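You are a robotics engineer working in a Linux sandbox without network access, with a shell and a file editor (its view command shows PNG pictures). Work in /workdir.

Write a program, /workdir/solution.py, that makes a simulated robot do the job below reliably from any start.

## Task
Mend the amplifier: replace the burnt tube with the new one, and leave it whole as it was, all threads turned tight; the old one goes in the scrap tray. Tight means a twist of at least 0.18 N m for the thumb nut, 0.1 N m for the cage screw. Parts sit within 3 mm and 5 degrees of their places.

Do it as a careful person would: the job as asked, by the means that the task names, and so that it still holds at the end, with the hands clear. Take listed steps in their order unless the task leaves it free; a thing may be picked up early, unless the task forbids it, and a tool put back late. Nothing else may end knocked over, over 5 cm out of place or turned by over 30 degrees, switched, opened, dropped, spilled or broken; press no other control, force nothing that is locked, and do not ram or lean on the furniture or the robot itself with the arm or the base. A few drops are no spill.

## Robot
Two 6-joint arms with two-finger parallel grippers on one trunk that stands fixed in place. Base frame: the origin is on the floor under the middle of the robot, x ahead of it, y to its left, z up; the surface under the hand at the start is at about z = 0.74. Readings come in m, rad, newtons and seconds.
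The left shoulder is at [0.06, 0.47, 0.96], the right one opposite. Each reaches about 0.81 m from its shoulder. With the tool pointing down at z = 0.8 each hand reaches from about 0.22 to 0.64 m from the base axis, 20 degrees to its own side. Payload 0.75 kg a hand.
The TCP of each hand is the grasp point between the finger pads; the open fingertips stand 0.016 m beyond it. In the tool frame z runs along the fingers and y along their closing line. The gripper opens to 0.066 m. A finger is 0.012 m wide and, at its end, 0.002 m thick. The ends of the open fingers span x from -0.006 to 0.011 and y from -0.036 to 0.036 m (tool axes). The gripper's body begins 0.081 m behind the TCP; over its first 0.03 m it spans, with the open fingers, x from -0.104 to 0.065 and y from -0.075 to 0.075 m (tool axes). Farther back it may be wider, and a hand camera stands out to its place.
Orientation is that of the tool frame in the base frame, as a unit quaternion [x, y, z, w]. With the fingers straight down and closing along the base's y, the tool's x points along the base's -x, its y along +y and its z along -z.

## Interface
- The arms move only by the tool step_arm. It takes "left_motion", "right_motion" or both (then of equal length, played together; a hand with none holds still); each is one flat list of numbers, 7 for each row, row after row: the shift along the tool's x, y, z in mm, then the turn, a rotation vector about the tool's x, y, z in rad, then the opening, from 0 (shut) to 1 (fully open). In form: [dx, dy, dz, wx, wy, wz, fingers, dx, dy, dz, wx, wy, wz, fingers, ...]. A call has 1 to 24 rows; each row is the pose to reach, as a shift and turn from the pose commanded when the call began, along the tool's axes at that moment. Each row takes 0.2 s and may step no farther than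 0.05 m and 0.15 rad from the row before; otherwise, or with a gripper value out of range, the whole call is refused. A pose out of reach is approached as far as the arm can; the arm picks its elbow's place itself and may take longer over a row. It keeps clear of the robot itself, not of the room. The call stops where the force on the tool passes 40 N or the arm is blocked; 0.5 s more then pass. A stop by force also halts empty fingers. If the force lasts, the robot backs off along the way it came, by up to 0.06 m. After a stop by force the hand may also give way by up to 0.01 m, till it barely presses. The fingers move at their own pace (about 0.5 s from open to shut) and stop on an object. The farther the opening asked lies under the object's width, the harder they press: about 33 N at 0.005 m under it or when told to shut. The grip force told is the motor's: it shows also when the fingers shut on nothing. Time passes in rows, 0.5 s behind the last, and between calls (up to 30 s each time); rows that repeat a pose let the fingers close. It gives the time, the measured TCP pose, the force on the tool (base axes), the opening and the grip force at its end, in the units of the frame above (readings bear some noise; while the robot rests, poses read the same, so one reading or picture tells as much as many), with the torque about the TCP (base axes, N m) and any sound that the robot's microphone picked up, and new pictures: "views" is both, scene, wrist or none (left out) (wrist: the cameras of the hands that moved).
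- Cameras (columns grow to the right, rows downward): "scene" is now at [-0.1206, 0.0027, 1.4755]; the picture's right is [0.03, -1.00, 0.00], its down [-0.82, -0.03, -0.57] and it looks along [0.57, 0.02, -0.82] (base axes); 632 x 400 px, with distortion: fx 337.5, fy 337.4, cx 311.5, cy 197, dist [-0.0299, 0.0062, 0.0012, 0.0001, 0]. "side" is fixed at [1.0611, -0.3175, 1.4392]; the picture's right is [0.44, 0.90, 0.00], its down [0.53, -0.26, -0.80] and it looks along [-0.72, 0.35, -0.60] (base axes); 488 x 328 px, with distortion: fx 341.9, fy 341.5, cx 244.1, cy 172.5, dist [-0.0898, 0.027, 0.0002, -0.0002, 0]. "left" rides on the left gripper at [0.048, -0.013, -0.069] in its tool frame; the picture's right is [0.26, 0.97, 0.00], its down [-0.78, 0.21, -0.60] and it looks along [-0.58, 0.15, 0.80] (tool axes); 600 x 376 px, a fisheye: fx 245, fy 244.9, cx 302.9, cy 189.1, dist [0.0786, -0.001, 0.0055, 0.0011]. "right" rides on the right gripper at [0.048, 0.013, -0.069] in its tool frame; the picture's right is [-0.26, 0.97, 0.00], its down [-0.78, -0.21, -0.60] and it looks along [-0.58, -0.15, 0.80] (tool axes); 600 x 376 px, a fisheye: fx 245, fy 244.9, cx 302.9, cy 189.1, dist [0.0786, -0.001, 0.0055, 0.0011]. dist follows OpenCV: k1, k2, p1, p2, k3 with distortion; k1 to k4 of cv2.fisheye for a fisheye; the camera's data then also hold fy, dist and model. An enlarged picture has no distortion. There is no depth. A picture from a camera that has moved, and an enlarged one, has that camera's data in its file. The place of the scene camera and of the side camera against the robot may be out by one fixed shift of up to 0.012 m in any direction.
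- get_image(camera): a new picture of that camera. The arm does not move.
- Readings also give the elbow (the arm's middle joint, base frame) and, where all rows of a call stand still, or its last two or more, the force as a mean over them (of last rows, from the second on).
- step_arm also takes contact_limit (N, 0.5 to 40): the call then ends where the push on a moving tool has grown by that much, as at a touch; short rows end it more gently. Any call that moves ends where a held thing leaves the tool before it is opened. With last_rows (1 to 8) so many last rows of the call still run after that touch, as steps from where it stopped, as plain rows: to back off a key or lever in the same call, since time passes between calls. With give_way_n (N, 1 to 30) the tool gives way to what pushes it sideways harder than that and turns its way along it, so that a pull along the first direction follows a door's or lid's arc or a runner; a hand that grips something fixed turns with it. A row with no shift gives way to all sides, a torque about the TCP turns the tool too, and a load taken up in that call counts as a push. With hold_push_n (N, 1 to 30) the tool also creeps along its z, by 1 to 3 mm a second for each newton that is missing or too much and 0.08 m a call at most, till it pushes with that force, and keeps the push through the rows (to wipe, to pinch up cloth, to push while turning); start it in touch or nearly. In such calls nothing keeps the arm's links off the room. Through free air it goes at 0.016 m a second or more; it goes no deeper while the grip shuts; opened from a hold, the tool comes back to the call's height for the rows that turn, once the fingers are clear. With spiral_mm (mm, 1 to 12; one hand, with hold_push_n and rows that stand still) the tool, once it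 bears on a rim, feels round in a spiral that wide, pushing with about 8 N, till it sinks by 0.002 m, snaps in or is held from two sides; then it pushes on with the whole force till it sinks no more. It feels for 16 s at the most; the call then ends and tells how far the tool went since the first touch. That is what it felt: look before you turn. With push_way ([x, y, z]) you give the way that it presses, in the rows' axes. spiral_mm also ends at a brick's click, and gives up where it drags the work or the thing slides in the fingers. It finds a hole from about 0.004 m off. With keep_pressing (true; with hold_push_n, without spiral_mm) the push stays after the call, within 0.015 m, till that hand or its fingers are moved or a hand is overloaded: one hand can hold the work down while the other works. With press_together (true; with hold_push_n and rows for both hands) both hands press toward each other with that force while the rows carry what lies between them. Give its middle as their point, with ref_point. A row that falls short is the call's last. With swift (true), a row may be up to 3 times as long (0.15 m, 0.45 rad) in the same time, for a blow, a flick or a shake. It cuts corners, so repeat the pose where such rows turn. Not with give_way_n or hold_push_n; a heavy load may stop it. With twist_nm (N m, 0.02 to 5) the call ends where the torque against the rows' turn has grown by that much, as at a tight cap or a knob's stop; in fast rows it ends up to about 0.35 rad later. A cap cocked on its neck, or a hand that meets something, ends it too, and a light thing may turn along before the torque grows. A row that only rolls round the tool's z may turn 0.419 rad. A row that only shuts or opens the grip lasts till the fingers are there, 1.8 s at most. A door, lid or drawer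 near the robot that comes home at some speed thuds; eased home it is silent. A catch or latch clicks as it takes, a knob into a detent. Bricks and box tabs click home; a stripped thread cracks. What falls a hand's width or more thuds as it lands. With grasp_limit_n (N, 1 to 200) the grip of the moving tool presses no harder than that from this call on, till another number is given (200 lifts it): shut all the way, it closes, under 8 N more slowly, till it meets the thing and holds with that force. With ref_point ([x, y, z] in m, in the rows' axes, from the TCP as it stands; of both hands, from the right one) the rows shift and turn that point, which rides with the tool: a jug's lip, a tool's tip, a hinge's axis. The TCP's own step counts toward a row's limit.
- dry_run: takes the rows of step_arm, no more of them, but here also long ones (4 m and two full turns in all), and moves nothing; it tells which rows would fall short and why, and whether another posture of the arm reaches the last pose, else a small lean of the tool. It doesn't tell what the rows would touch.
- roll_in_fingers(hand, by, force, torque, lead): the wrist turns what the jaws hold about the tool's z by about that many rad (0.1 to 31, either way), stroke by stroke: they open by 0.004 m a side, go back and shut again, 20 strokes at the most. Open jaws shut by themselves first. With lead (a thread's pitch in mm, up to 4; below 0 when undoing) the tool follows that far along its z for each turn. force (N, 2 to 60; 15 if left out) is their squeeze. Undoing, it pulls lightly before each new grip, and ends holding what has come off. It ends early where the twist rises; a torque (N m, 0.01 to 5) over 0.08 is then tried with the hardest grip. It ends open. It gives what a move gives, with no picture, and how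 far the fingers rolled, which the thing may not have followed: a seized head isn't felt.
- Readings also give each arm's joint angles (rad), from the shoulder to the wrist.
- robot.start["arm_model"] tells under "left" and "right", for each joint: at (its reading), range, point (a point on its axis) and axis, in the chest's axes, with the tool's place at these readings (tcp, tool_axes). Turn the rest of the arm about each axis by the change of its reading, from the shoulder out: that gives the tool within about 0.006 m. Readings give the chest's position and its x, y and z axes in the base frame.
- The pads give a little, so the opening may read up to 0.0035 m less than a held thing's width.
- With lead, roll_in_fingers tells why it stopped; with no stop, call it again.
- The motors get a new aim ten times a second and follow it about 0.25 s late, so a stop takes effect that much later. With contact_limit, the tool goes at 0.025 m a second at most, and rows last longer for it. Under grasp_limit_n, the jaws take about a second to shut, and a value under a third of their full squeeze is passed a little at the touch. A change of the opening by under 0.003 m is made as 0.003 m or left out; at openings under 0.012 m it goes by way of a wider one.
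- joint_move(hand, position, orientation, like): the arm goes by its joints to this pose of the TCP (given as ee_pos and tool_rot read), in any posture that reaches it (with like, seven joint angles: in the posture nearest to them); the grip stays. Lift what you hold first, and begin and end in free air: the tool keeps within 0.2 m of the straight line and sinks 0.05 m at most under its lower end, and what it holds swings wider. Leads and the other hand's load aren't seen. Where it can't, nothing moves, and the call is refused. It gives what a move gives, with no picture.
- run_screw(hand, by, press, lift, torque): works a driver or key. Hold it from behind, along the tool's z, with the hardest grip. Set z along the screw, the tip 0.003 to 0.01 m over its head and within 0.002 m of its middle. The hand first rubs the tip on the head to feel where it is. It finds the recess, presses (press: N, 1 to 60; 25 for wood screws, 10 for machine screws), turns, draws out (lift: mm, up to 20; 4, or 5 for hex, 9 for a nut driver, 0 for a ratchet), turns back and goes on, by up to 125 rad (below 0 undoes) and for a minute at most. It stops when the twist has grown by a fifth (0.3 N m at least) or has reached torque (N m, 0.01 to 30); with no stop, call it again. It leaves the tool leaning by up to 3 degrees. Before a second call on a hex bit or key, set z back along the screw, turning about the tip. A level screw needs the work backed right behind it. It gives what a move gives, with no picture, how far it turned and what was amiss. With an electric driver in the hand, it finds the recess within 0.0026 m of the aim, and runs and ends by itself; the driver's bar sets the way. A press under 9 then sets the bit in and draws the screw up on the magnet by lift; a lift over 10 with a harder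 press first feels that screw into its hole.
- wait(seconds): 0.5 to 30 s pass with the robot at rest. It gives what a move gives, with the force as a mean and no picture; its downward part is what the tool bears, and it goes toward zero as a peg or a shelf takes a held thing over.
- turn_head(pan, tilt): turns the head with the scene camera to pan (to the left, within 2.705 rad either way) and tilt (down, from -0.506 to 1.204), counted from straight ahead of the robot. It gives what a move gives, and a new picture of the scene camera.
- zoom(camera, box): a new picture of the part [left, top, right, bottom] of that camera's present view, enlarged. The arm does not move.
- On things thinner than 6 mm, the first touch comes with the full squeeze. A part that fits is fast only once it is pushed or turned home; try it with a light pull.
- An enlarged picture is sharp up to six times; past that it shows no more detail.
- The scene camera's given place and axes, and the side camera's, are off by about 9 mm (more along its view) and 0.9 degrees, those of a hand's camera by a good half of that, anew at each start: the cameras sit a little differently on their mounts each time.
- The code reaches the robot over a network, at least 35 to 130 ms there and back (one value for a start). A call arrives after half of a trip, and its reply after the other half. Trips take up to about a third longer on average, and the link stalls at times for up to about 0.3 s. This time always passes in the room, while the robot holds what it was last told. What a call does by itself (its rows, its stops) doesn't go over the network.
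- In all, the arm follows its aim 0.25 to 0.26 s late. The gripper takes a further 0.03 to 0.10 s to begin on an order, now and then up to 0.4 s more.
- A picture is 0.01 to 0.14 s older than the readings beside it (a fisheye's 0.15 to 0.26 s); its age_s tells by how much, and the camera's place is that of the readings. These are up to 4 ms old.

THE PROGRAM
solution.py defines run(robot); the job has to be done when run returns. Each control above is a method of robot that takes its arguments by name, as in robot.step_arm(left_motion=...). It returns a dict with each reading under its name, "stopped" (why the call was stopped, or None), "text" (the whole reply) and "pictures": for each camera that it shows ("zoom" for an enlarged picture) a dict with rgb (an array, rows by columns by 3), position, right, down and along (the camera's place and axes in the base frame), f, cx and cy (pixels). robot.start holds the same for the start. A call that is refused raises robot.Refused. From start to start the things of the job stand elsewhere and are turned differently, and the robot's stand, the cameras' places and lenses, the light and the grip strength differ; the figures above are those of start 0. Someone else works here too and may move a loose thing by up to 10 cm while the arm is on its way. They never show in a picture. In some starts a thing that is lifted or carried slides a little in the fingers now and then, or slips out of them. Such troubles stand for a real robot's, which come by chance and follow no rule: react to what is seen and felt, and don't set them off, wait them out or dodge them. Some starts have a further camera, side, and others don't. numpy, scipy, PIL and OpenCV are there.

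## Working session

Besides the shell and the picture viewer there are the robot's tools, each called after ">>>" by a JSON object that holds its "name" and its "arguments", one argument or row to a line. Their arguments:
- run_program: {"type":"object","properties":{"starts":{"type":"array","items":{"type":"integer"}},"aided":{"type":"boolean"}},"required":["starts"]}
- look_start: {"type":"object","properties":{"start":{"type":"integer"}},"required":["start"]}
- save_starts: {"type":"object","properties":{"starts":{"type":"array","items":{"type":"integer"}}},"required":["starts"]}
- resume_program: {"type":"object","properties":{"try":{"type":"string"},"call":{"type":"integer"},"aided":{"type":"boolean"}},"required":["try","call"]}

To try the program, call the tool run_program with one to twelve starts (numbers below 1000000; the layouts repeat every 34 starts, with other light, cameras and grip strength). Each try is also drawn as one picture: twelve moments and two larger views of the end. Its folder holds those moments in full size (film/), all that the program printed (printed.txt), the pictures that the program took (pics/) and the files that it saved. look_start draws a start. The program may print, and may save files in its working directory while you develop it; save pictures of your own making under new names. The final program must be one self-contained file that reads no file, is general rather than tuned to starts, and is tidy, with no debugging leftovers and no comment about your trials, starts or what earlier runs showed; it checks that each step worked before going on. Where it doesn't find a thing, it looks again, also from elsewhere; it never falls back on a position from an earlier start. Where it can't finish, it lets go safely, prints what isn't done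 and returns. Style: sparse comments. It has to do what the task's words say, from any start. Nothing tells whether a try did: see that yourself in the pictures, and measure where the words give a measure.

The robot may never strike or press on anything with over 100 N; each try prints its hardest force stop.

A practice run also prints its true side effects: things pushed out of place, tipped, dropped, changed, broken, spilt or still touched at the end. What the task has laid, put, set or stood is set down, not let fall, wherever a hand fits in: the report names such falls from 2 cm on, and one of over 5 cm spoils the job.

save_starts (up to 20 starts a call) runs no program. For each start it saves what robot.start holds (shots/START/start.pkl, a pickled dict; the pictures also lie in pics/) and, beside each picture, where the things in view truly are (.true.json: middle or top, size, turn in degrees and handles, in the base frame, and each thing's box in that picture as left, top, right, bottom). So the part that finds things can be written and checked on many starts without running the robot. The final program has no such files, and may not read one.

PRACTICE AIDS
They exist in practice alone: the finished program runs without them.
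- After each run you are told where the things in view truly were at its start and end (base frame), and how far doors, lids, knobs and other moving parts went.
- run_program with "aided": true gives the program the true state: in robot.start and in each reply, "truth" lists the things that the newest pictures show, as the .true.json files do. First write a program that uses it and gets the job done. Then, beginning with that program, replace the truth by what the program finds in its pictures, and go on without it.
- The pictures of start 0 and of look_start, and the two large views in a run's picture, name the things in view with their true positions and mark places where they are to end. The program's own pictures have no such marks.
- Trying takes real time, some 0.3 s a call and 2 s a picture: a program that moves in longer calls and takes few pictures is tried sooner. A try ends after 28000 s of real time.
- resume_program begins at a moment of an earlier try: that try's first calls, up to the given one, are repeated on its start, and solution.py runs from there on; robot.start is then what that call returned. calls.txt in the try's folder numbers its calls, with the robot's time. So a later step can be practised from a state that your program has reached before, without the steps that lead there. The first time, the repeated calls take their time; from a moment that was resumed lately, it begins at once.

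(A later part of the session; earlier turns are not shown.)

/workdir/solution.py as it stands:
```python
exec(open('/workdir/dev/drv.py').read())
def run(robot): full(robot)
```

View /workdir/v/a.png

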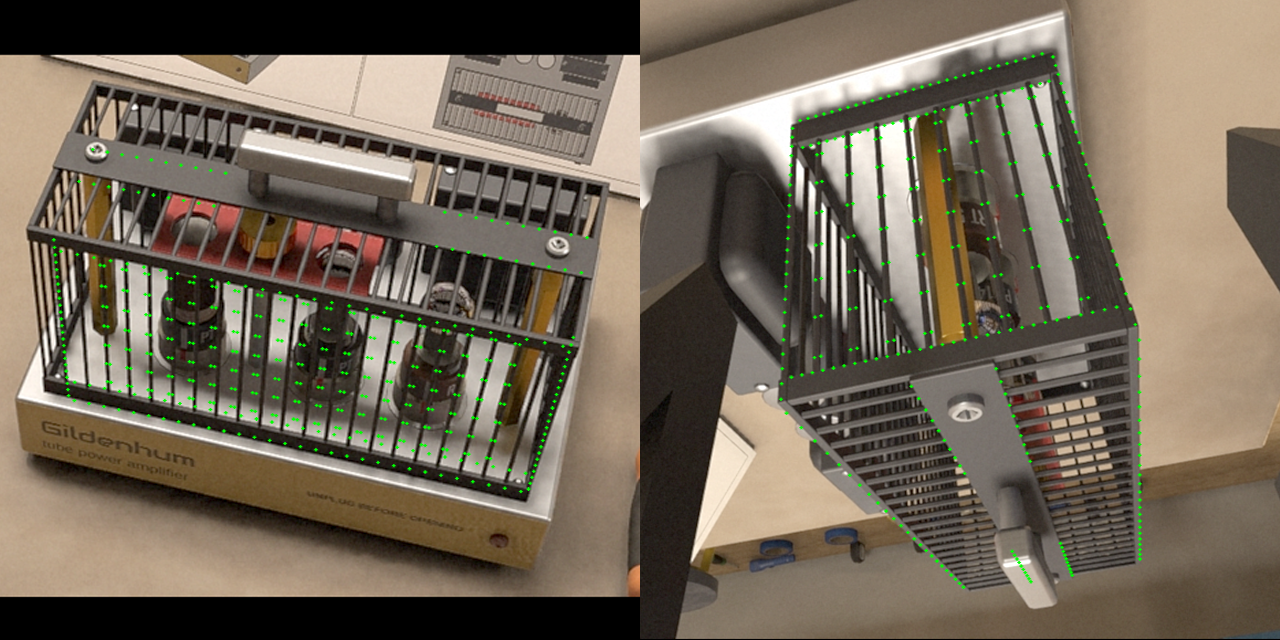

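```bash
cd /workdir; ls; wc -l src/*.py; cat dev/drv.py; cat dev/lg.sh; cat build.py
```

```text
__pycache__
build.py
dev
mont.py
old
pics
runs
shots
solution.py
src
start0
v
   282 src/a_geom.py
   391 src/b_arm.py
    76 src/c_calib.py
   121 src/d_fit.py
   113 src/d_parts.py
   194 src/e_find.py
   115 src/f_thread.py
   923 src/g_job.py
    12 src/h_run.py
  2227 total
# development driver: logs, overlays, checkpoints
exec(open('/workdir/dev/env.py').read())
import traceback, inspect, io
class Bot:
    def __init__(s,robot): s.robot=robot; s.start=robot.start; s.Refused=robot.Refused; s.n=0; s.clock=robot.start['clock']; s.last=robot.start; s.job=None; s.truth={}
    def __getattr__(s,name):
        def f(**kw):
            r=getattr(s.robot,name)(**kw); s.n+=1; s.clock=r.get('clock',s.clock); s.last=r
            for t in r.get('truth') or []: s.truth.setdefault(t['name'],[]); s.truth[t['name']]=[x for x in s.truth[t['name']] if x[0]==s.n]+[(s.n,t)]
            who=[f.function for f in inspect.stack(0)[2:8] if '/src/' in f.filename and f.function not in ('play','drive','call')][:3]
            if name=='step_arm':
                for a in s.job.cell.arms:
                    if a.side+'_motion' in kw:
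                        a.read(r); LOG.write(f"{s.n} {s.clock:.1f} {a.side[0]} {'<'.join(who)} n={len(kw[a.side+'_motion'])//7} tip={(apply(a.pose,TIPS)*1000).round(1)} tilt={np.degrees(a.pose[:2,2]).round(1)} q6={a.q[5]:.3f} bend={a.q[2]-a.chain.straight:.2f} w={a.width*1000:.1f} sq={a.squeeze:.0f} F={a.force} {extra(r)}\n")
            else: LOG.write(f"{s.n} {s.clock:.1f} {name} {'<'.join(who)} {extra(r)[:200] if name not in ('zoom','get_image') else ''}\n")
            LOG.flush()
            return r
        return f
def note(*a):
    if a[0]=='TROUBLE':
        tb=traceback.extract_tb(a[1].__traceback__); a=(*a,type(a[1]).__name__,[f'{f.name}:{f.lineno}' for f in tb[1:]]); print('   at call',BOT.n,a[2:])
    LOG.write('# '+' '.join(str(x) for x in a)+'\n')
_fit=sol.fit; FITS=[]
def fit_logged(shape,pose,views,shifts,turns=(0,0,0),grain=0.2,**k):
    M,q=_fit(shape,pose,views,shifts,turns,grain,**k); g=gap(pose,M); name=getattr(shape,'__name__','shape'); i=len(FITS)
    if name=='<lambda>' or (name=='head_shape' and shifts[0]<5): return M,q
    quiet=name in ('cage_frame_shape','cage_face_shape')
    if not quiet: note(f'fit{i} {name} v={len(views)} at {(M[:3,3]*1000).round(1)} moved {(g[:3]*1000).round(1)} {np.degrees(g[3:]).round(1)} merit {q:.2f}')
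    for j,v in enumerate(views[:3]):
        try: cv2.imwrite(f'f/{i:03d}_{j}.jpg',draw(v,shape,M,300,label=f'{i} {name[:-6]} {q:.2f}'))
        except Exception as e: note('draw',e)
    for v in views:
        if not hasattr(v,'vid'): v.vid=len(SHOTS); keep(v.vid,v)
    FITS.append(dict(name=name,guess=pose,pose=M,merit=q,views=[v.vid for v in views],shifts=shifts,turns=turns,grain=grain))
    return M,q
_place=sol.Arm.place
def place_logged(self,*a,**k):
    m=_place(self,*a,**k); LOG.write(f'#   miss {(m*1000).round(1)} bias {(self.bias*1000).round(1)}\n'); return m
sol.Arm.place=place_logged
sol.fit=fit_logged; sol.note=note
def save(job,bot,name):
    class P(pickle.Pickler):
        def persistent_id(s,o): return 'bot' if o is bot else ('part:'+o.name if isinstance(o,sol.Part) else None)
    for vs in job.views.values():
        for v in vs: v.cache={}; v.__dict__.pop('fingers',None)
    with open(f'ck_{bot.clock:.1f}_{name}.pkl','wb') as f: P(f).dump(job)
class OldPart: pass
def restore(bot):
    n=start_no(); fs=[f for f in sorted(_g.glob(f'/workdir/runs/*_start{n}/ck_*.pkl')) if abs(float(os.path.basename(f).split('_')[1])-bot.clock)<1.2]
    class U(pickle.Unpickler):
        def persistent_load(s,i): return bot if i=='bot' else next(p for p in vars(sol).values() if isinstance(p,sol.Part) and p.name==i[5:])
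        def find_class(s,m,n): return OldPart if n=='Part' else super().find_class(m,n)
    job=U(open(fs[-1],'rb')).load(); print('restored',fs[-1])
    for vs in job.views.values():
        for v in vs: v.__dict__.pop('vid',None)
    parts={p.name:p for p in vars(sol).values() if isinstance(p,sol.Part)}
    job.parked={parts[p.name]:M for p,M in job.parked.items()}
    job.grips={parts[p.name]:M for p,M in getattr(job,'grips',{}).items()}
    job.homes={parts[p.name]:M for p,M in getattr(job,'homes',{}).items()}
    if not hasattr(job,'tables'): job.tables={a:sol.Table(job.views[a],job.amp[a]) for a in job.cell.arms}
    if not hasattr(job.cell,'head'): job.cell.head=View(pickle.load(open(f'/workdir/shots/{n}/start.pkl','rb'))['pictures']['scene'])
    job.cell.__dict__.setdefault('snapped',False); job.__dict__.setdefault('tight',{})
    for a in job.cell.arms:
        if not hasattr(a,'held'): a.held=None
        a.__dict__.setdefault('wary',False)
        if not hasattr(a,'bias'): a.bias=np.zeros(3); a.lead=np.zeros(6)
    return job
def stages(robot,names,after=None):
    global LOG,BOT
    LOG=open('log.txt','w'); os.makedirs('f',exist_ok=True); bot=BOT=Bot(robot); t0=time.time()
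    job=bot.job=restore(bot) if bot.clock>0 else sol.Job(bot)
    try:
        for name in names:
            label=name if isinstance(name,str) else name.__name__
            note('=====',label); getattr(job,name)() if isinstance(name,str) else name(job)
            job.cell.call('wait',seconds=0.5); save(job,bot,label); print(f'{label} ok t={bot.clock:.0f} n={bot.n} real={time.time()-t0:.0f}')
    except Exception as e:
        tb=traceback.extract_tb(e.__traceback__); print('FAILED',repr(e),f't={bot.clock:.0f} n={bot.n}',[f'{f.name}:{f.lineno}' for f in tb[1:]])
    finally:
        pickle.dump(SHOTS,open('shots.pkl','wb')); pickle.dump(FITS,open('fits.pkl','wb'))
def snap(job,tag,point=None,radius=0.16,names=()):
    """scene-camera picture (enlarged round a point) and the truth of named things"""
    cell=job.cell; os.makedirs('s',exist_ok=True)
    if not hasattr(job,'scene'): job.scene=View(pickle.load(open(f'/workdir/shots/{start_no()%34}/start.pkl','rb'))['pictures']['scene'])
    lens=job.scene; uv=lens.project(np.array(point)+radius*np.vstack([lens.pose[:3,:2].T*[[1],[0.7]],-lens.pose[:3,:2].T*[[1],[0.7]]]))
    r=cell.call('zoom',camera='scene',box=[int(v) for v in (*uv.min(0).clip(0),*np.minimum(uv.max(0),lens.size))]); cv2.imwrite(f's/{tag}.jpg',(255*(r['pictures']['zoom']['rgb'][...,::-1]/255.)**0.7).astype(np.uint8))
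    note('snap',tag,[(t['name'],t['centre'],t['yaw'],t['tilt']) for t in r.get('truth') or [] if t['name'] in names])
def hand(job,arm,tag,names=()):
    os.makedirs('s',exist_ok=True); r=job.cell.call('get_image',camera=arm.side); v=View(r['pictures'][arm.side],arm); keep(tag,v)
    cv2.imwrite(f's/{tag}.jpg',(255*(v.rgb[...,::-1]/255.)**0.7).astype(np.uint8))
    note('hand',tag,[(t['name'],t['centre'],t['yaw'],t['tilt']) for t in r.get('truth') or [] if t['name'] in names]); return v
NAMES=['cal','amp','u0','u1','cageoff','nutoff','baroff','which','scrap','new','baron','nuton','nuttight','cageon','d0','d1']
def full(robot,until=None,start=None):
    """the solution's own step loop, with logs and checkpoints"""
    global LOG,BOT
    LOG=open('log.txt','w'); os.makedirs('f',exist_ok=True); bot=BOT=Bot(robot); t0=time.time()
    job=bot.job=restore(bot) if bot.clock>0 else sol.Job(bot); job.__dict__.setdefault('done',0); line=[]
    if 'part' not in job.__dict__:
        job.part=None; job.cell.fallen=None; job.done+=job.done>7
        for k in ('head_error','deck','burnt'): job.__dict__.setdefault(k,None)
    if start is not None: job.done=NAMES.index(start)
    if bot.clock>0:
        for a in job.cell.arms: a.read(robot.start)
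    try:
        for k,(text,step) in enumerate(job.steps()):
            if k<job.done: continue
            note('=====',NAMES[k])
            if not job.attempt(text,step): print('GAVE UP at',NAMES[k]); break
            job.done=k+1; job.cell.call('wait',seconds=0.5); save(job,bot,NAMES[k]); line.append(f'{NAMES[k]}@{bot.n}')
            if NAMES[k] in SNAPS: snap(job,NAMES[k],job.amp[job.left][:3,3]-Z*0.07,0.17,SNAPS[NAMES[k]])
            if NAMES[k]==until: break
        if until is None: job.attempt('empty',job.empty_hands); job.attempt('clear',job.clear_hands)
    except Exception as e:
        tb=traceback.extract_tb(e.__traceback__); print('FAILED',repr(e),[f'{f.name}:{f.lineno}' for f in tb[1:]])
        try:
            job.cell.call('wait',seconds=1.0); r=job.cell.call('get_image',camera='scene'); cv2.imwrite('fail.png',r['pictures']['scene']['rgb'][...,::-1])
        except Exception as e: print(e)
    finally:
        print(line[-1:],f't={bot.clock:.0f} n={bot.n} real={time.time()-t0:.0f} cpu={time.process_time():.0f}')
        pickle.dump(SHOTS,open('shots.pkl','wb')); pickle.dump(FITS,open('fits.pkl','wb'))
SNAPS={}
#!/bin/bash
# lg.sh run from to : compact log
awk -v a=$2 -v b=$3 '/^[0-9]/{n=$1} n>=a && n<=b' runs/$1/log.txt | sed -E 's/ sq=[0-9]+//; s/ +/ /g; s/\[ /[/g; s/ \]/]/g; s/<[a-z_]+<[a-z_]+ / /; s/ bend=[0-9.]+//; s/tip=//; s/tilt=//; s/^([0-9]+) [0-9.]+ /\1 /' | awk '/^# miss/{printf " %s", substr($0,3); next}{printf "\n%s", substr($0,1,170)}'; echo
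import glob,re,sys
s=''.join(open(f).read() for f in sorted(glob.glob('/workdir/src/[a-y]_*.py')))
s=''.join(l for l in s.splitlines(True) if not l.strip().startswith('note('))
assert 'note(' not in s
out=sys.argv[1] if len(sys.argv)>1 else '/workdir/solution.py'
open(out,'w').write(s); compile(s,out,'exec'); print(out,len(s.splitlines()),'lines')
```

```bash
cd /workdir; cat src/g_job.py src/h_run.py
```

```text
# ---------------------------------------------------------------- the job

# Left-hand poses (x, y, yaw) for a look over the table; the right hand mirrors them.
SURVEY_POSES = [(0.44, 0.42, -2.2), (0.44, 0.24, -1.2), (0.30, 0.10, -2.4), (0.26, 0.12, -0.9), (0.27, 0.26, -0.3), (0.27, 0.42, 0.5)]
HIGH = 0.98
GROUND = box(shift(0, 0, TABLE), (4000, 4000, 200), (0, 0, -100))
ROBOT = box(shift(0, 0, TABLE), (310, 1200, 280), (0, 0, 0))
SCREW, GLASS, BASE = 0.011, 0.026, 0.033
END_VIEW = frame(rot(Y * 0.35) @ down(np.pi), (0.22, -0.02, 0.05))

# Where a tube changes hands, and the tool's poses on it: over its top, and across its base.
MEETING = frame(rot(-X * np.pi / 4), (0.28, 0, 1.0))
END_GRIP = frame(DOWN, Z * 0.046) @ shift(-0.003, 0, -TIP)
PADS = np.array([0.0023, 0, 0.005])
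SIDE_GRIP = frame(np.c_[Z, X, Y], Z * 0.009) @ shift(*-PADS)
TUBE_POINTS = np.vstack([ring(radius, z, count=12)[:, :3] for radius, z in ((4, -14), (10, -10), (16.5, 0), (16.5, 18), (13, 61), (9, 70), (0, 74))])


class Job:
    def __init__(self, robot):
        self.cell = Cell(robot)
        self.left, self.right = self.cell.arms
        self.views, self.amp, self.tables, self.threads, self.tight, self.grips, self.homes, self.parked = ({} for _ in range(8))
        self.deck = self.burnt = self.white = self.plugged = self.part = self.holes = self.heads = self.front = None
        self.head_error = self.end_error = np.eye(4)

    # ------------------------------------------------------------ getting to know the place

    def calibrate(self):
        cell, views = self.cell, []
        for arm in cell.arms:
            cell.anchor(arm, arm.q + arm.sag(arm.q))
        for k in range(len(CALIBRATION_POSES)):
            paths = {}
            for arm, index in zip(cell.arms, (k, k - 7)):
                x, y, z, yaw, *lean = CALIBRATION_POSES[index]
                paths[arm] = arm.route(frame(down(arm.sign * yaw, (arm.sign * lean[0], lean[1], 0)), (x, arm.sign * y, z)))
            cell.play(paths, hold=3)
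            for arm in cell.arms:
                if arm.adrift:
                    cell.anchor(arm, arm.q + arm.sag(arm.q))
                views.append(cell.look(arm))
        self.views = {arm: [view for view in views if view.owner is arm] for arm in cell.arms}
        masks = {arm: own_parts(own) for arm, own in self.views.items()}
        if fit_errors(cell.arms, views, pair_up(views, [features(view, masks[view.owner]) for view in views])) < 1500:
            raise Trouble('the pictures have too little in common')

    def rest(self, arm):
        arm.travel(frame(down(-0.5 * arm.sign), (0.3, 0.38 * arm.sign, 1.06)), HIGH + 0.03)

    def survey(self, arm):
        """New pictures of a hand's side of the table."""
        self.rest(self.right if arm is self.left else self.left)
        if arm.held is None:
            arm.set_grip(OPEN)
        views = []
        for x, y, yaw in SURVEY_POSES:
            upright = down(arm.sign * yaw)
            arm.travel(arm.leaned(frame(rot(upright[:, 1] * 0.3) @ upright, (x, arm.sign * y, 1.05))), HIGH + 0.03, hold=2)
            views.append(self.cell.look(arm))
        if arm.held is None:
            self.views[arm] = views
        return views

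    def find_amp(self):
        amp, merit = find_cage(self.views[self.left] + self.views[self.right], STRAP)
        if merit < 0.04:
            for arm in self.cell.arms:
                self.survey(arm)
            raise Trouble('the amplifier is not in sight')
        for arm in self.cell.arms:
            views = facing(self.views[arm], amp[:3, 3], 6)
            self.amp[arm] = fit(cage_shape, amp, views, (6, 6, 5), (0, 0, 2), 0.7)[0] if len(views) > 1 else amp
            self.tables[arm] = Table(self.views[arm], self.amp[arm])
        self.note_seat()

    def look_round(self, arm, shape, guess, top, radius):
        """Find a round part from above, from sides that cancel the camera's own error."""
        point, views = apply(guess, Z * top * MM), []
        for roll in arm.three_rolls():
            hover = arm.over(point + Z * 0.022, roll)
            if views:
                arm.roll(roll, hold=1)
            elif norm((hover - arm.pose)[:2, 3]) < 0.02:
                arm.go(arm.rolled(hover, arm.q[5]))
                arm.roll(roll, hold=1)
            else:
                arm.travel(hover, HIGH, hold=2)
            views.append(self.cell.zoom(arm, point, radius + 6 * MM))
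        pose, merit = sight(shape, guess, views, 6, top)
        return pose if merit > (0.36 if shape is screw_shape else 0.2) else None

    # ------------------------------------------------------------ screws

    def thread_of(self, post):
        """Bring the better placed hand over a screw."""
        rise = self.threads[post].rise if post in self.threads else 0.0
        lean = lambda arm: norm(arm.leaned(frame(DOWN, (self.amp[arm] @ POSTS[post])[:3, 3] + TIPS))[:2, 2]) + 1e-3 * (arm.sign > 0) * (2 * post - 1)
        arm = min(self.cell.arms, key=lean)
        self.rest(self.right if arm is self.left else self.left)
        for attempt in range(5):
            arm.set_grip(0.04)
            head = self.look_round(arm, screw_shape, self.amp[arm] @ POSTS[post] @ shift(0, 0, rise), 4, 0.008)
            note('head', None if head is None else (head - self.tight.get(post, head))[:3, 3] * 1000)
            if head is not None and norm((head - self.tight.setdefault(post, head))[:2, 3]) < 1.6 * MM:
                break
            if rise < 0.005 or attempt == 4:
                raise Trouble('a cage screw does not stand in its hole')
            for roll in (-0.8, 0.8):
                self.threads[post].stand_up(roll + 0.6 * attempt - 0.9)
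        thread = self.threads[post] = Thread(arm, head[:3, 3] - Z * rise, SCREW, 0.004, rise)
        thread.feel_seat()
        return thread

    def undo_screw(self, post, spare=0.4):
        thread = self.thread_of(post)
        thread.undo(TURNS + spare - thread.rise / PITCH)
        self.check_rise(thread, screw_shape, self.tight[post], TURNS * PITCH)

    def do_screw(self, post):
        thread = self.thread_of(post)
        thread.do_up(0.1)
        self.check_rise(thread, screw_shape, self.tight[post], 0.0)

    def check_rise(self, thread, shape, tight, rise):
        """Let go of a threaded part and see that it stands so much higher than it did at first."""
        thread.arm.let_go(thread.width + 0.02, 0.03)
        now = self.look_round(thread.arm, shape, moved(tight, Z * rise), thread.height / MM, thread.width / 2 + 0.0025)
        note('rise', None if now is None else (now - tight)[:3, 3] * 1000)
        if now is None or abs((now - tight)[2, 3] - rise) > 0.003:
            thread.rise = TURNS * PITCH if now is None else float(np.clip((now - tight)[2, 3], 0, TURNS * PITCH))
            raise Trouble('a thread has not gone all the way')

    # ------------------------------------------------------------ carrying and parking

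    def obstacles(self, arm, but=None):
        """Boxes round the amplifier and what is parked."""
        return amp_boxes(self.amp[arm]) + [ROBOT] + [b for part, pose in self.parked.items() if part is not but for b in part.boxes(pose)]

    def parking(self, part, grips, boxes):
        """A place on bare table where the left hand can get at a part with each of some grips."""
        arm, amp = self.left, self.amp[self.left]
        shoulder, hand = arm.chain.points[1], hand_points(part.grip + 0.012)
        rim = oblong(*part.size[:2], 0, count=6)[:, :3]

        def cost(spot):
            pose, room = spot
            free = clearance(apply(pose, rim), boxes)
            return (0.3 * abs(norm((pose[:3, 3] - shoulder)[:2]) - 0.4) - 2 * min(room, part.margin) - min(free, part.distance)
                    + 0.2 * (apply(inv(amp), pose[:3, 3])[:2] + [0.15, -0.02]).clip(0).sum() + 0.01 * abs(heading(pose[:2, 0] @ amp[:2, :2])))

        def suits(tool, spare):
            return (clearance(apply(tool, hand), boxes) > spare and all(arm.reaches(moved(tool, Z * up)) for up in (0, 0.14))
                    and arm.allowed(moved(tool, -X * 0.01)))

        yaws = heading(amp[:, 0]) + np.radians([0, 22, 45, 68, 90, 112] + [-22, -45, -68] * (part is not CAGE))
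        spots = [moved(pose, Z * part.origin) for pose, _ in sorted(self.tables[arm].free_spots(*part.size[:2], yaws, 0.008), key=cost)]
        for spare in (0.015, 0.007):
            for pose in spots:
                if clearance(apply(pose, rim), boxes) > 1.3 * spare and all(suits(pose @ grip, spare) for grip in grips):
                    return pose
        raise Trouble(f'there is no room for the {part.name}')

    def grasp(self, arm, pose, part, width, clear, spare=0.016, within=1.2 * MM):
        """Come down on a part from a clear height and grip it."""
        arm.set_grip(width + spare)
        arm.travel(arm.above(pose, clear + 0.014), HIGH)
        arm.hover(pose, clear, within=1.5 * MM)
        if arm.lower(pose, step=6 * MM) > 4 * MM:
            arm.go(arm.above(pose, clear + 0.014))
            raise Trouble('something is in the way of the fingers')
        if norm(gap(arm.pose, pose)[:3] * [1, 1, 0.4]) > within:
            arm.hover(pose, within=within, upright=0.4)
        arm.set_grip(0)
        if not arm.holds(width):
            arm.let_go(width + spare, clear + 0.014)
            raise Trouble('the fingers did not get hold')
        arm.held = inv(arm.pose) @ part
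        arm.held[1, 3] = 0

    def park(self, part):
        arm, boxes = self.left, self.obstacles(self.left)
        if part is NUT and BAR not in self.homes:
            boxes += BAR.boxes(self.parking(BAR, [self.bar_grip()], boxes))
        grips = [inv(arm.held)] + [self.grips[part]] * (not self.usual(part))
        spot = self.parking(part, grips, boxes)
        pose, foot = spot @ inv(arm.held), apply(arm.held, -Z * part.origin)
        if part is CAGE:
            top = arm.raised(arm.pose, max(0, STRAP + 0.145 - arm.height()))
            arm.go(top, arm.raised(moved(top, (pose - top)[:3, 3] * [0.6, 0.6, 0]), 0), step=0.02)
        arm.travel(moved(pose, Z * 0.035), max(arm.height() - 0.004, HIGH - 0.03), step=0.02)
        arm.hover(moved(pose, Z * 0.018), point=foot, within=2 * MM)
        if arm.lower(pose, 0.004, foot) > 0.016:
            raise Trouble(f'the {part.name} does not reach the table')
        now = arm.pose @ arm.held
        self.parked[part] = flat_pose(*now[:2, 3], spot[2, 3], heading(now[:, 0]))
        arm.let_go(part.grip + 0.016)

    def on_table(self, part):
        """Whether a part lies on the table; one that has slipped out may be back at its place instead."""
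        fallen = self.cell.fallen
        if fallen is not None:
            self.parked[part] = flat_pose(*fallen[:2, 3], TABLE + part.origin, heading(fallen[:, 0]))
            try:
                self.find_part(part)
                self.cell.fallen = None
            except Trouble:
                del self.parked[part]
        return part in self.parked

    def lift(self, part):
        {CAGE: self.lift_cage, NUT: self.lift_nut, BAR: self.lift_bar}[part]()

    def take_off(self, part):
        self.part = part
        if self.left.held is None:
            if self.on_table(part):
                return
            self.lift(part)
        self.park(part)

    def obtain(self, part):
        self.part = part
        if self.left.held is None:
            (self.fetch if self.on_table(part) else self.lift)(part)

    def look_about(self, arm, point, height):
        """Wide pictures all round a spot."""
        arm.set_grip(OPEN)
        if clearance(np.r_[point[:2], STRAP][None], amp_boxes(self.amp[arm])) < 0.1:
            height = max(height, 0.945)
        views = []
        for roll in arm.three_rolls():
            if views:
                arm.roll(roll, hold=1)
            else:
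                arm.travel(arm.over(np.r_[point[:2], height], roll), HIGH, hold=2)
            views.append(self.cell.look(arm))
        return views

    def table_in(self, arm, views, z):
        return Table(views, self.amp[arm], z, self.tables[arm].tint)

    def spot_part(self, part, views):
        """Where a parked part lies in some views, or None."""
        last = self.parked[part]
        if part is CAGE:
            guesses = [find_cage(views, TABLE + part.origin, (0.1, 0.72), (-0.1, 0.8))[0]]
        else:
            table = self.table_in(self.left, views, TABLE + part.size[2] * MM)
            odd = (np.abs(table.bright) > 0.4) | (np.hypot(table.red, table.yellow) > 0.17)
            guesses = table.oblongs(odd & (self.tables[self.left].room > 0), ~odd & np.isfinite(table.red), *np.multiply(part.size[:2], 0.9))
        guesses = [last] + [moved(M, Z * (last - M)[2, 3]) for M in guesses if M is not None]
        fits = [fit(part.shape, M, views, (9, 9, 0), (0, 0, 6 * (part is not NUT)), 0.7)
                for M in guesses if clearance(M[None, :3, 3], amp_boxes(self.amp[self.left])) > 0.01]
        pose, merit = max(fits, key=lambda found: found[1] - 0.3 * norm((found[0] - last)[:3, 3]), default=(last, 0.0))
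        turn = heading(last[:, 0]) - heading(pose[:, 0])
        return pose @ frame(rot(Z * (turn if part is NUT else turn - wrap(turn, np.pi)))) if merit > part.merit else None

    def find_part(self, part):
        arm = self.left
        for _ in range(3):
            last = self.parked[part]
            pose = self.spot_part(part, self.look_about(arm, last[:3, 3], 0.98 if part is CAGE else 0.93))
            if pose is None:
                pose = self.spot_part(part, self.survey(arm))
            if pose is not None:
                self.parked[part] = pose
                if norm((pose - last)[:2, 3]) < 0.03:
                    return pose
        raise Trouble(f'the {part.name} is not in sight')

    def usual(self, part):
        """Whether the left hand holds a part about as it did when it took it off."""
        return norm(gap(inv(self.left.held), self.grips[part])[3:]) < 0.2

    def fetch(self, part):
        """Take a parked part up again; if that needs another grip than the usual one, it is first moved."""
        arm, hand = self.left, hand_points(part.grip + 0.016)
        for _ in range(3):
            found, boxes, ways = self.find_part(part), self.obstacles(arm, part), []
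            for turn in np.arange(-np.pi, np.pi, np.pi / 8 if part is NUT else np.pi):
                for lean in (0, -0.3, 0.3, -0.6, 0.6, -0.8, 0.8):
                    pose = found @ frame(rot(Z * turn)) @ self.grips[part] @ about(TIPS / 2, Y * lean)
                    pose = moved(pose, Z * max(0, TABLE + 0.002 - apply(pose, hand)[:, 2].min()))
                    room = min(clearance(apply(moved(pose, Z * up), hand), boxes) for up in (0, 0.05))
                    odd = lean != 0 or (abs(turn) > 0.1 and part is not NUT)
                    if room > 0.004 and pose[2, 2] < -0.6:
                        ways.append((0.002 * abs(turn) + 0.004 * abs(lean) + 0.012 * odd - min(room, 0.02), pose))
< truncated lines 292-653 >
...y(arm))
        if merit < 0.35:
            raise Trouble('the scrap tray is not in sight')
        return tray

    def scrap_tube(self):
        arm, tray = self.right, self.locate_tray()
        rim = [box(tray, size, np.multiply(middle, (s, s, 1))) for s in (1, -1) for size, middle in (((6, 140, 32), (52, 0, -16)), ((110, 6, 32), (0, 67, -16)))]
        spots = [tray @ flat_pose(0, y, -0.028, yaw) for yaw in np.arange(12) * np.pi / 6 for y in (0, 0.014, -0.014)]
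        self.bring_down(spots, rim + self.obstacles(arm), BASE)
        view = self.cell.look(arm)
        floor = apply(tray, np.mgrid[-0.046:0.047:0.004, -0.062:0.063:0.004, -0.028:-0.027].reshape(3, -1).T)
        uv = view.project(floor[view.inside(view.project(floor)) & ~view.hides(floor)])
        _, green, blue = np.log(view.sample(view.rgb, uv) + 14.0).T
        note('yellow', len(uv), np.percentile(green - blue - self.tables[arm].tint[1], [10, 30, 50, 90]))
        if np.mean(green - blue - self.tables[arm].tint[1] > 0.25) < 0.7:
            arm.go(arm.raised(arm.pose, 0.06))
            raise Trouble('the scrap tray is not under the tube')
        arm.let_go(BASE + 0.01, 0.05)

    def locate_tube(self, views, skip):
        """A loose tube, checked by a close look, and a map of the table round it; skip tells where not to look in a map."""
        arm, refuted = self.right, []
        xy = self.tables[arm].xy
        for attempt in range(8):
            allowed = np.all([norm(xy - arm.chain.points[1, :2]) < 0.68] + [norm(xy - spot) > 0.03 for spot in refuted], 0)
            table = self.table_in(arm, views, TABLE + 0.015)
            guess = find_tube(table, views, allowed & ~skip(table))[0]
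            for _ in range(2 * (guess is not None)):
                spot = apply(guess, Z * 0.03)
                close = self.look_about(arm, spot, 0.93)
                table = self.table_in(arm, close, TABLE + 0.015)
                guess, merit = find_tube(table, close, allowed & ~skip(table) & (norm(xy - spot[:2]) < 0.14))
                note('close', merit)
                if guess is None:
                    break
                if norm((apply(guess, Z * 0.03) - spot)[:2]) < 0.04:
                    sharp = [self.cell.zoom(arm, apply(guess, Z * 0.03), 0.055)]
                    if fit(tube_shape, guess, sharp, (2, 2, 2), (2, 2, 0), 0.3)[1] > 0.36:
                        return guess, table
                    refuted.append(spot[:2])
                    break
            if attempt % 2:
                views, refuted = self.survey(arm), refuted if attempt < 5 else []
        raise Trouble('the tube is not in sight')

    def tube_grips(self, tube, table):
        """Costs and poses of the right hand on a loose tube: across its base, or else on its glass."""
        axis = apply(tube, np.outer(np.linspace(-0.01, 0.07, 17), Z))[:, :2]
        apart = norm(table.xy[:, :, None] - axis).min(-1)
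        tall = (table.yellow > 0.4) | (table.red > 0.3) | ((table.bright < -0.45) & (table.red + table.yellow < -0.1) & (apart > 0.028))
        heights = TABLE + ndimage.maximum_filter(np.maximum(0.02 * (table.yellow > 0.08), 0.033 * tall) * ~table.amp, 2)
        boxes, ways = self.obstacles(self.right), []
        other = apply(END_GRIP, hand_points(0.045))
        for site, width, extra in ((0.0, BASE, 0.0), (0.034, GLASS, 0.012)):
            hand = hand_points(width + 0.012)
            for pitch in np.radians([0, -15, 15, -30, 30, -50]):
                for flip in (0, np.pi):
                    grip = shift(0, 0, site) @ SIDE_GRIP @ about(PADS, Y * pitch) @ about(PADS, Z * flip)
                    if not site and norm(apply(grip, hand)[:, None] - apply(frame(rot(Z * np.pi / 2)), other)).min() < 0.015:
                        continue
                    for roll in np.radians(range(-180, 180, 12)):
                        for back in (0, 0.004, 0.007):
                            pose = spun(tube, -Z) @ frame(rot(Z * roll)) @ grip @ shift(0, 0, -back)
                            if pose[2, 2] < -0.62:
                                points = apply(pose, hand)
                                crowding = max(0, (table.at(heights, points) - points[:, 2]).max() + 0.002) + max(0, 0.01 - clearance(points, boxes))
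                                ways.append((3 * crowding + extra + 0.3 * back + 0.006 * norm(pose[:2, 2]) + 0.0003 * flip, pose))
        return ways

    def take_up(self, tube, table):
        """Lift a loose tube with the right hand; tells whether that holds it by its base."""
        arm = self.right
        pose = self.first_possible(arm, self.tube_grips(tube, table))
        width = BASE if apply(inv(tube) @ pose, PADS)[2] < 0.025 else GLASS
        note('grip', width, np.degrees(pose[:2, 2]).round(1), (inv(tube) @ pose)[:3].round(3).tolist())
        self.grasp(arm, pose, tube, width, 0.034, 0.012, 1.5 * MM)
        arm.go(moved(arm.pose, Z * 0.03), step=0.008, hold=1)
        return width == BASE

    def last_views(self):
        """Pictures in which to look for a loose tube first."""
        self.rest(self.left)
        return self.views[self.right] if self.cell.fallen is None else self.look_about(self.right, self.cell.fallen[:3, 3], 0.96)

    def pick_tube(self):
        """Get the new tube into the right hand, by its base."""
        views = self.last_views()
        for _ in range(3):
            if self.take_up(*self.locate_tube(views, lambda table: table.tray)):
                return
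            self.lay_down(GLASS)
            views = self.look_about(self.right, self.right.pose[:3, 3], 0.95)
        raise Trouble('the base of the new tube is out of reach')

    def take_by_top(self, grip=None):
        """The left hand takes hold of the tube that the right one presents."""
        arm, giver = self.left, self.right
        tube, views = giver.pose @ giver.held, []
        arm.set_grip(OPEN)
        away = spun(tube, MEETING[:3, 0]) @ END_GRIP @ shift(0, 0, -0.045)
        if norm((arm.pose - away)[:3, 3]) > 0.06:
            arm.travel(away, 1.05)
        else:
            arm.go(arm.rolled(away, arm.q[5]))
        for roll in arm.three_rolls():
            arm.roll(roll, hold=1)
            views.append(self.cell.zoom(arm, apply(tube, Z * 0.04), 0.045))
        tube, merit = self.see_tube(tube_shape, tube, views, (10, 10, 10), (8, 8, 0), 0.5)
        if merit < 0.35:
            raise Trouble('the tube is not in the right hand')
        pose = arm.rolled(tube @ END_GRIP @ shift(0.003, 0, 0), arm.q[5]) @ shift(-0.003, 0, 0) if grip is None else tube @ grip
        arm.roll(arm.need(pose)[5])
        arm.go(pose, step=0.015)
        arm.hover(pose, within=1.0 * MM)
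        arm.set_grip(0)
        if not arm.holds(GLASS):
            raise Trouble('the left hand did not get hold')
        arm.held = inv(arm.pose) @ tube

    def inspect_tube(self):
        """Turn the left hand's tube before the right camera to learn how it sits and where its key line is."""
        arm, rows, misses, line = self.left, [], [], np.zeros(180)
        outward = ring(1 / MM, 0, count=180)[:, :3]
        wall = 0.0167 * outward + Z * np.linspace(0.0025, 0.0145, 9)[:, None, None]
        for roll in np.linspace(2.62, -2.62, 6) * (1 if arm.q[5] > 0 else -1):
            arm.roll(roll, hold=2)
            guess = arm.pose @ arm.held
            view = self.side_view(guess)
            tube, merit = self.see_tube(tube_foot_shape, guess, [view], (8, 4, 12), (0, 8, 0))
            if merit > 0.3:
                local, front = inv(guess) @ tube, unit(apply(inv(tube), view.eye) * [1, 1, 0])
                across = np.cross(Z, front)
                rows.append([*across[:2], 1])
                misses.append([local[:3, 3] @ across, local[:3, 2] @ across, local[2, 3]])
                strip = np.log(view.sample(view.grey, view.project(apply(tube, wall))) + 14)
                lighter = np.sort(strip - np.maximum(np.roll(strip, 8, 1), np.roll(strip, -8, 1)), 0)[1]
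                line += (lighter - 0.35).clip(0) * (outward @ front - 0.45).clip(0)
        if len(rows) < 5 or not line.any():
            raise Trouble('the key line of the tube is not in sight')
        offset, slant, _ = np.linalg.lstsq(rows, misses, rcond=None)[0].T
        note('misses', (np.array(misses) * 1000).round(1).tolist(), offset * 1000, np.degrees(slant), line.argmax() * 2, line[line > 0])
        key = (line * (outward @ outward[line.argmax()] > 0.96)) @ outward
        arm.held = arm.held @ spun(frame(rot(swing(Z, [*slant[:2], 1])), (*offset[:2], np.median(misses, 0)[2])), -key)

    def hand_to_left(self):
        """Get the new tube into the left hand so that it can be plugged in."""
        self.present(self.right)
        grip = None
        for _ in range(4):
            self.take_by_top(grip)
            self.withdraw(self.right, 0.045)
            self.inspect_tube()
            held = self.left.held
            note('room', self.seat_room(inv(held)), np.degrees(norm(held[:2, 2])), apply(held, Z * 0.048))
            if self.seat_room(inv(held)) > 0.005 and norm(held[:2, 2]) < 0.06 and norm(apply(held, Z * 0.048) - (0.003, 0, 0.014)) < 0.007:
                return
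            grip = self.seat_grip()
            self.left.roll(self.left.need(spun(self.left.pose, MEETING[:3, 0]))[5])
            self.take_by_base()
            self.withdraw(self.left, 0.045)
        raise Trouble('the new tube does not sit well in the fingers')

    def plug_tube(self):
        """Push the left hand's tube into the socket; tells whether it snapped home."""
        arm, socket = self.left, self.deck @ SOCKETS[self.burnt]
        pose, foot = socket @ inv(arm.held), arm.held[:3, 3]
        self.rest(self.right)
        arm.travel(moved(pose, Z * 0.05), HIGH, step=0.02)
        self.cell.snapped = False
        if self.insert(arm, pose, foot, 0.014) < 0.0085:
            for force in (9, 12, 15, 18, 21):
                if not (self.cell.snapped or self.cell.cut):
                    arm.push(force, foot, hold=1)
        self.plugged = self.cell.snapped
        if self.plugged:
            arm.push(0, foot)
            arm.let_go(GLASS + 0.012, 0.06)
        else:
            arm.go(moved(pose, Z * 0.05), step=0.008)
        return self.plugged

    def key_turn(self):
        """How far the head camera sees the plugged tube turned from the socket's mark."""
        socket = self.head_error @ self.deck @ SOCKETS[self.burnt]
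        for _ in range(2):
            seen, merit = fit(tube_key_shape, socket, [self.cell.zoom(None, apply(socket, Z * 0.01), 0.05)], (6, 6, 0), (0, 0, 12), 0.25)
            if merit > 0.6:
                break
            self.rest(self.left)
        note('key', np.degrees(gap(socket, seen)[5]), merit)
        return gap(socket, seen)[5] * (merit > 0.45)

    def scrap_burnt(self):
        arm = self.right
        if arm.held is None and self.left.held is None:
            if self.cell.fallen is None or self.tube_tops()[self.burnt] > 0.8 * self.white:
                self.pull_tube()
            else:
                views = self.views[arm]
                new = find_tube(self.table_in(arm, views, TABLE + 0.015), views, True)[0]
                tube, table = self.locate_tube(self.last_views(), lambda table: norm(table.xy - apply(new, Z * 0.03)[:2]) < 0.025)
                if table.at(table.tray * 1.0, apply(tube, Z * 0.03)[None])[0] > 0.5:
                    return
                self.take_up(tube, table)
        if self.left.held is not None:
            self.hand_to_right()
        self.scrap_tube()

    def fit_new(self):
        if not self.plugged:
            if self.left.held is not None:
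                self.hand_to_right()
            if self.right.held is None:
                self.pick_tube()
            self.hand_to_left()
        for _ in range(3):
            if not (self.plugged or self.plug_tube() or self.plug_tube()):
                break
            turn = self.key_turn()
            if abs(turn) < np.radians(2.8):
                return
            self.pull_tube()
            self.left.held = self.left.held @ frame(rot(Z * turn))
        raise Trouble('the new tube does not go into its socket the right way')

    # ------------------------------------------------------------ the whole job

    def steps(self):
        return [('calibrate the arms', self.calibrate), ('find the amplifier', self.find_amp),
                ('undo the left cage screw', partial(self.undo_screw, 0)), ('undo the right cage screw', partial(self.undo_screw, 1)),
                *[(f'take the {part.name} off', partial(self.take_off, part)) for part in (CAGE, NUT, BAR)],
                ('tell which tube is burnt', self.find_burnt), ('put the burnt tube in the scrap tray', self.scrap_burnt),
                ('plug the new tube in', self.fit_new), ('put the retainer bar back', self.bar_on),
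                ('put the thumb nut back', self.nut_on), ('tighten the thumb nut', self.do_nut), ('put the cage back', self.cage_on),
                ('tighten the left cage screw', partial(self.do_screw, 0)), ('tighten the right cage screw', partial(self.do_screw, 1))]

    def attempt(self, text, step, tries=5):
        self.cell.fallen = None
        for again in range(tries):
            try:
                if again:
                    self.back_off()
                step()
                return True
            except Exception as trouble:
                print(f'{text}: {trouble}')
                note('TROUBLE', trouble)
        return False

    def back_off(self):
        """Draw empty hands back along their fingers, and lift what the others hold unless it is stuck."""
        for arm in sorted(self.cell.arms, key=lambda arm: arm.held is not None):
            if arm.held is not None and arm.height() < HIGH:
                start = arm.height()
                self.cell.play({arm: arm.route(arm.raised(arm.pose, 0.04), step=0.008)})
                if self.cell.cut and arm.height() < start + 0.01:
                    arm.held = None
            if arm.held is None and arm.height() < 1.04:
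                arm.set_grip(max(arm.width + 0.012, 0.03))
                arm.go(arm.leaned(arm.pose @ shift(0, 0, -0.04), 0.22), step=0.012)

    def empty_hands(self):
        if self.left.held is not None:
            self.park(self.part) if self.part else self.hand_to_right()
        if self.right.held is not None:
            self.lay_down(BASE)

    def clear_hands(self):
        for arm in self.cell.arms:
            self.rest(arm)


def run(robot):
    job = Job(robot)
    steps = job.steps()
    while steps and job.attempt(*steps[0]):
        steps.pop(0)
    if steps:
        job.attempt('draw back', job.back_off, 1)
        job.attempt('set down what the hands hold', job.empty_hands)
    job.attempt('clear the hands', job.clear_hands)
    print('Not done: ' + '; '.join(text for text, _ in steps) if steps else 'The amplifier is mended.')
```

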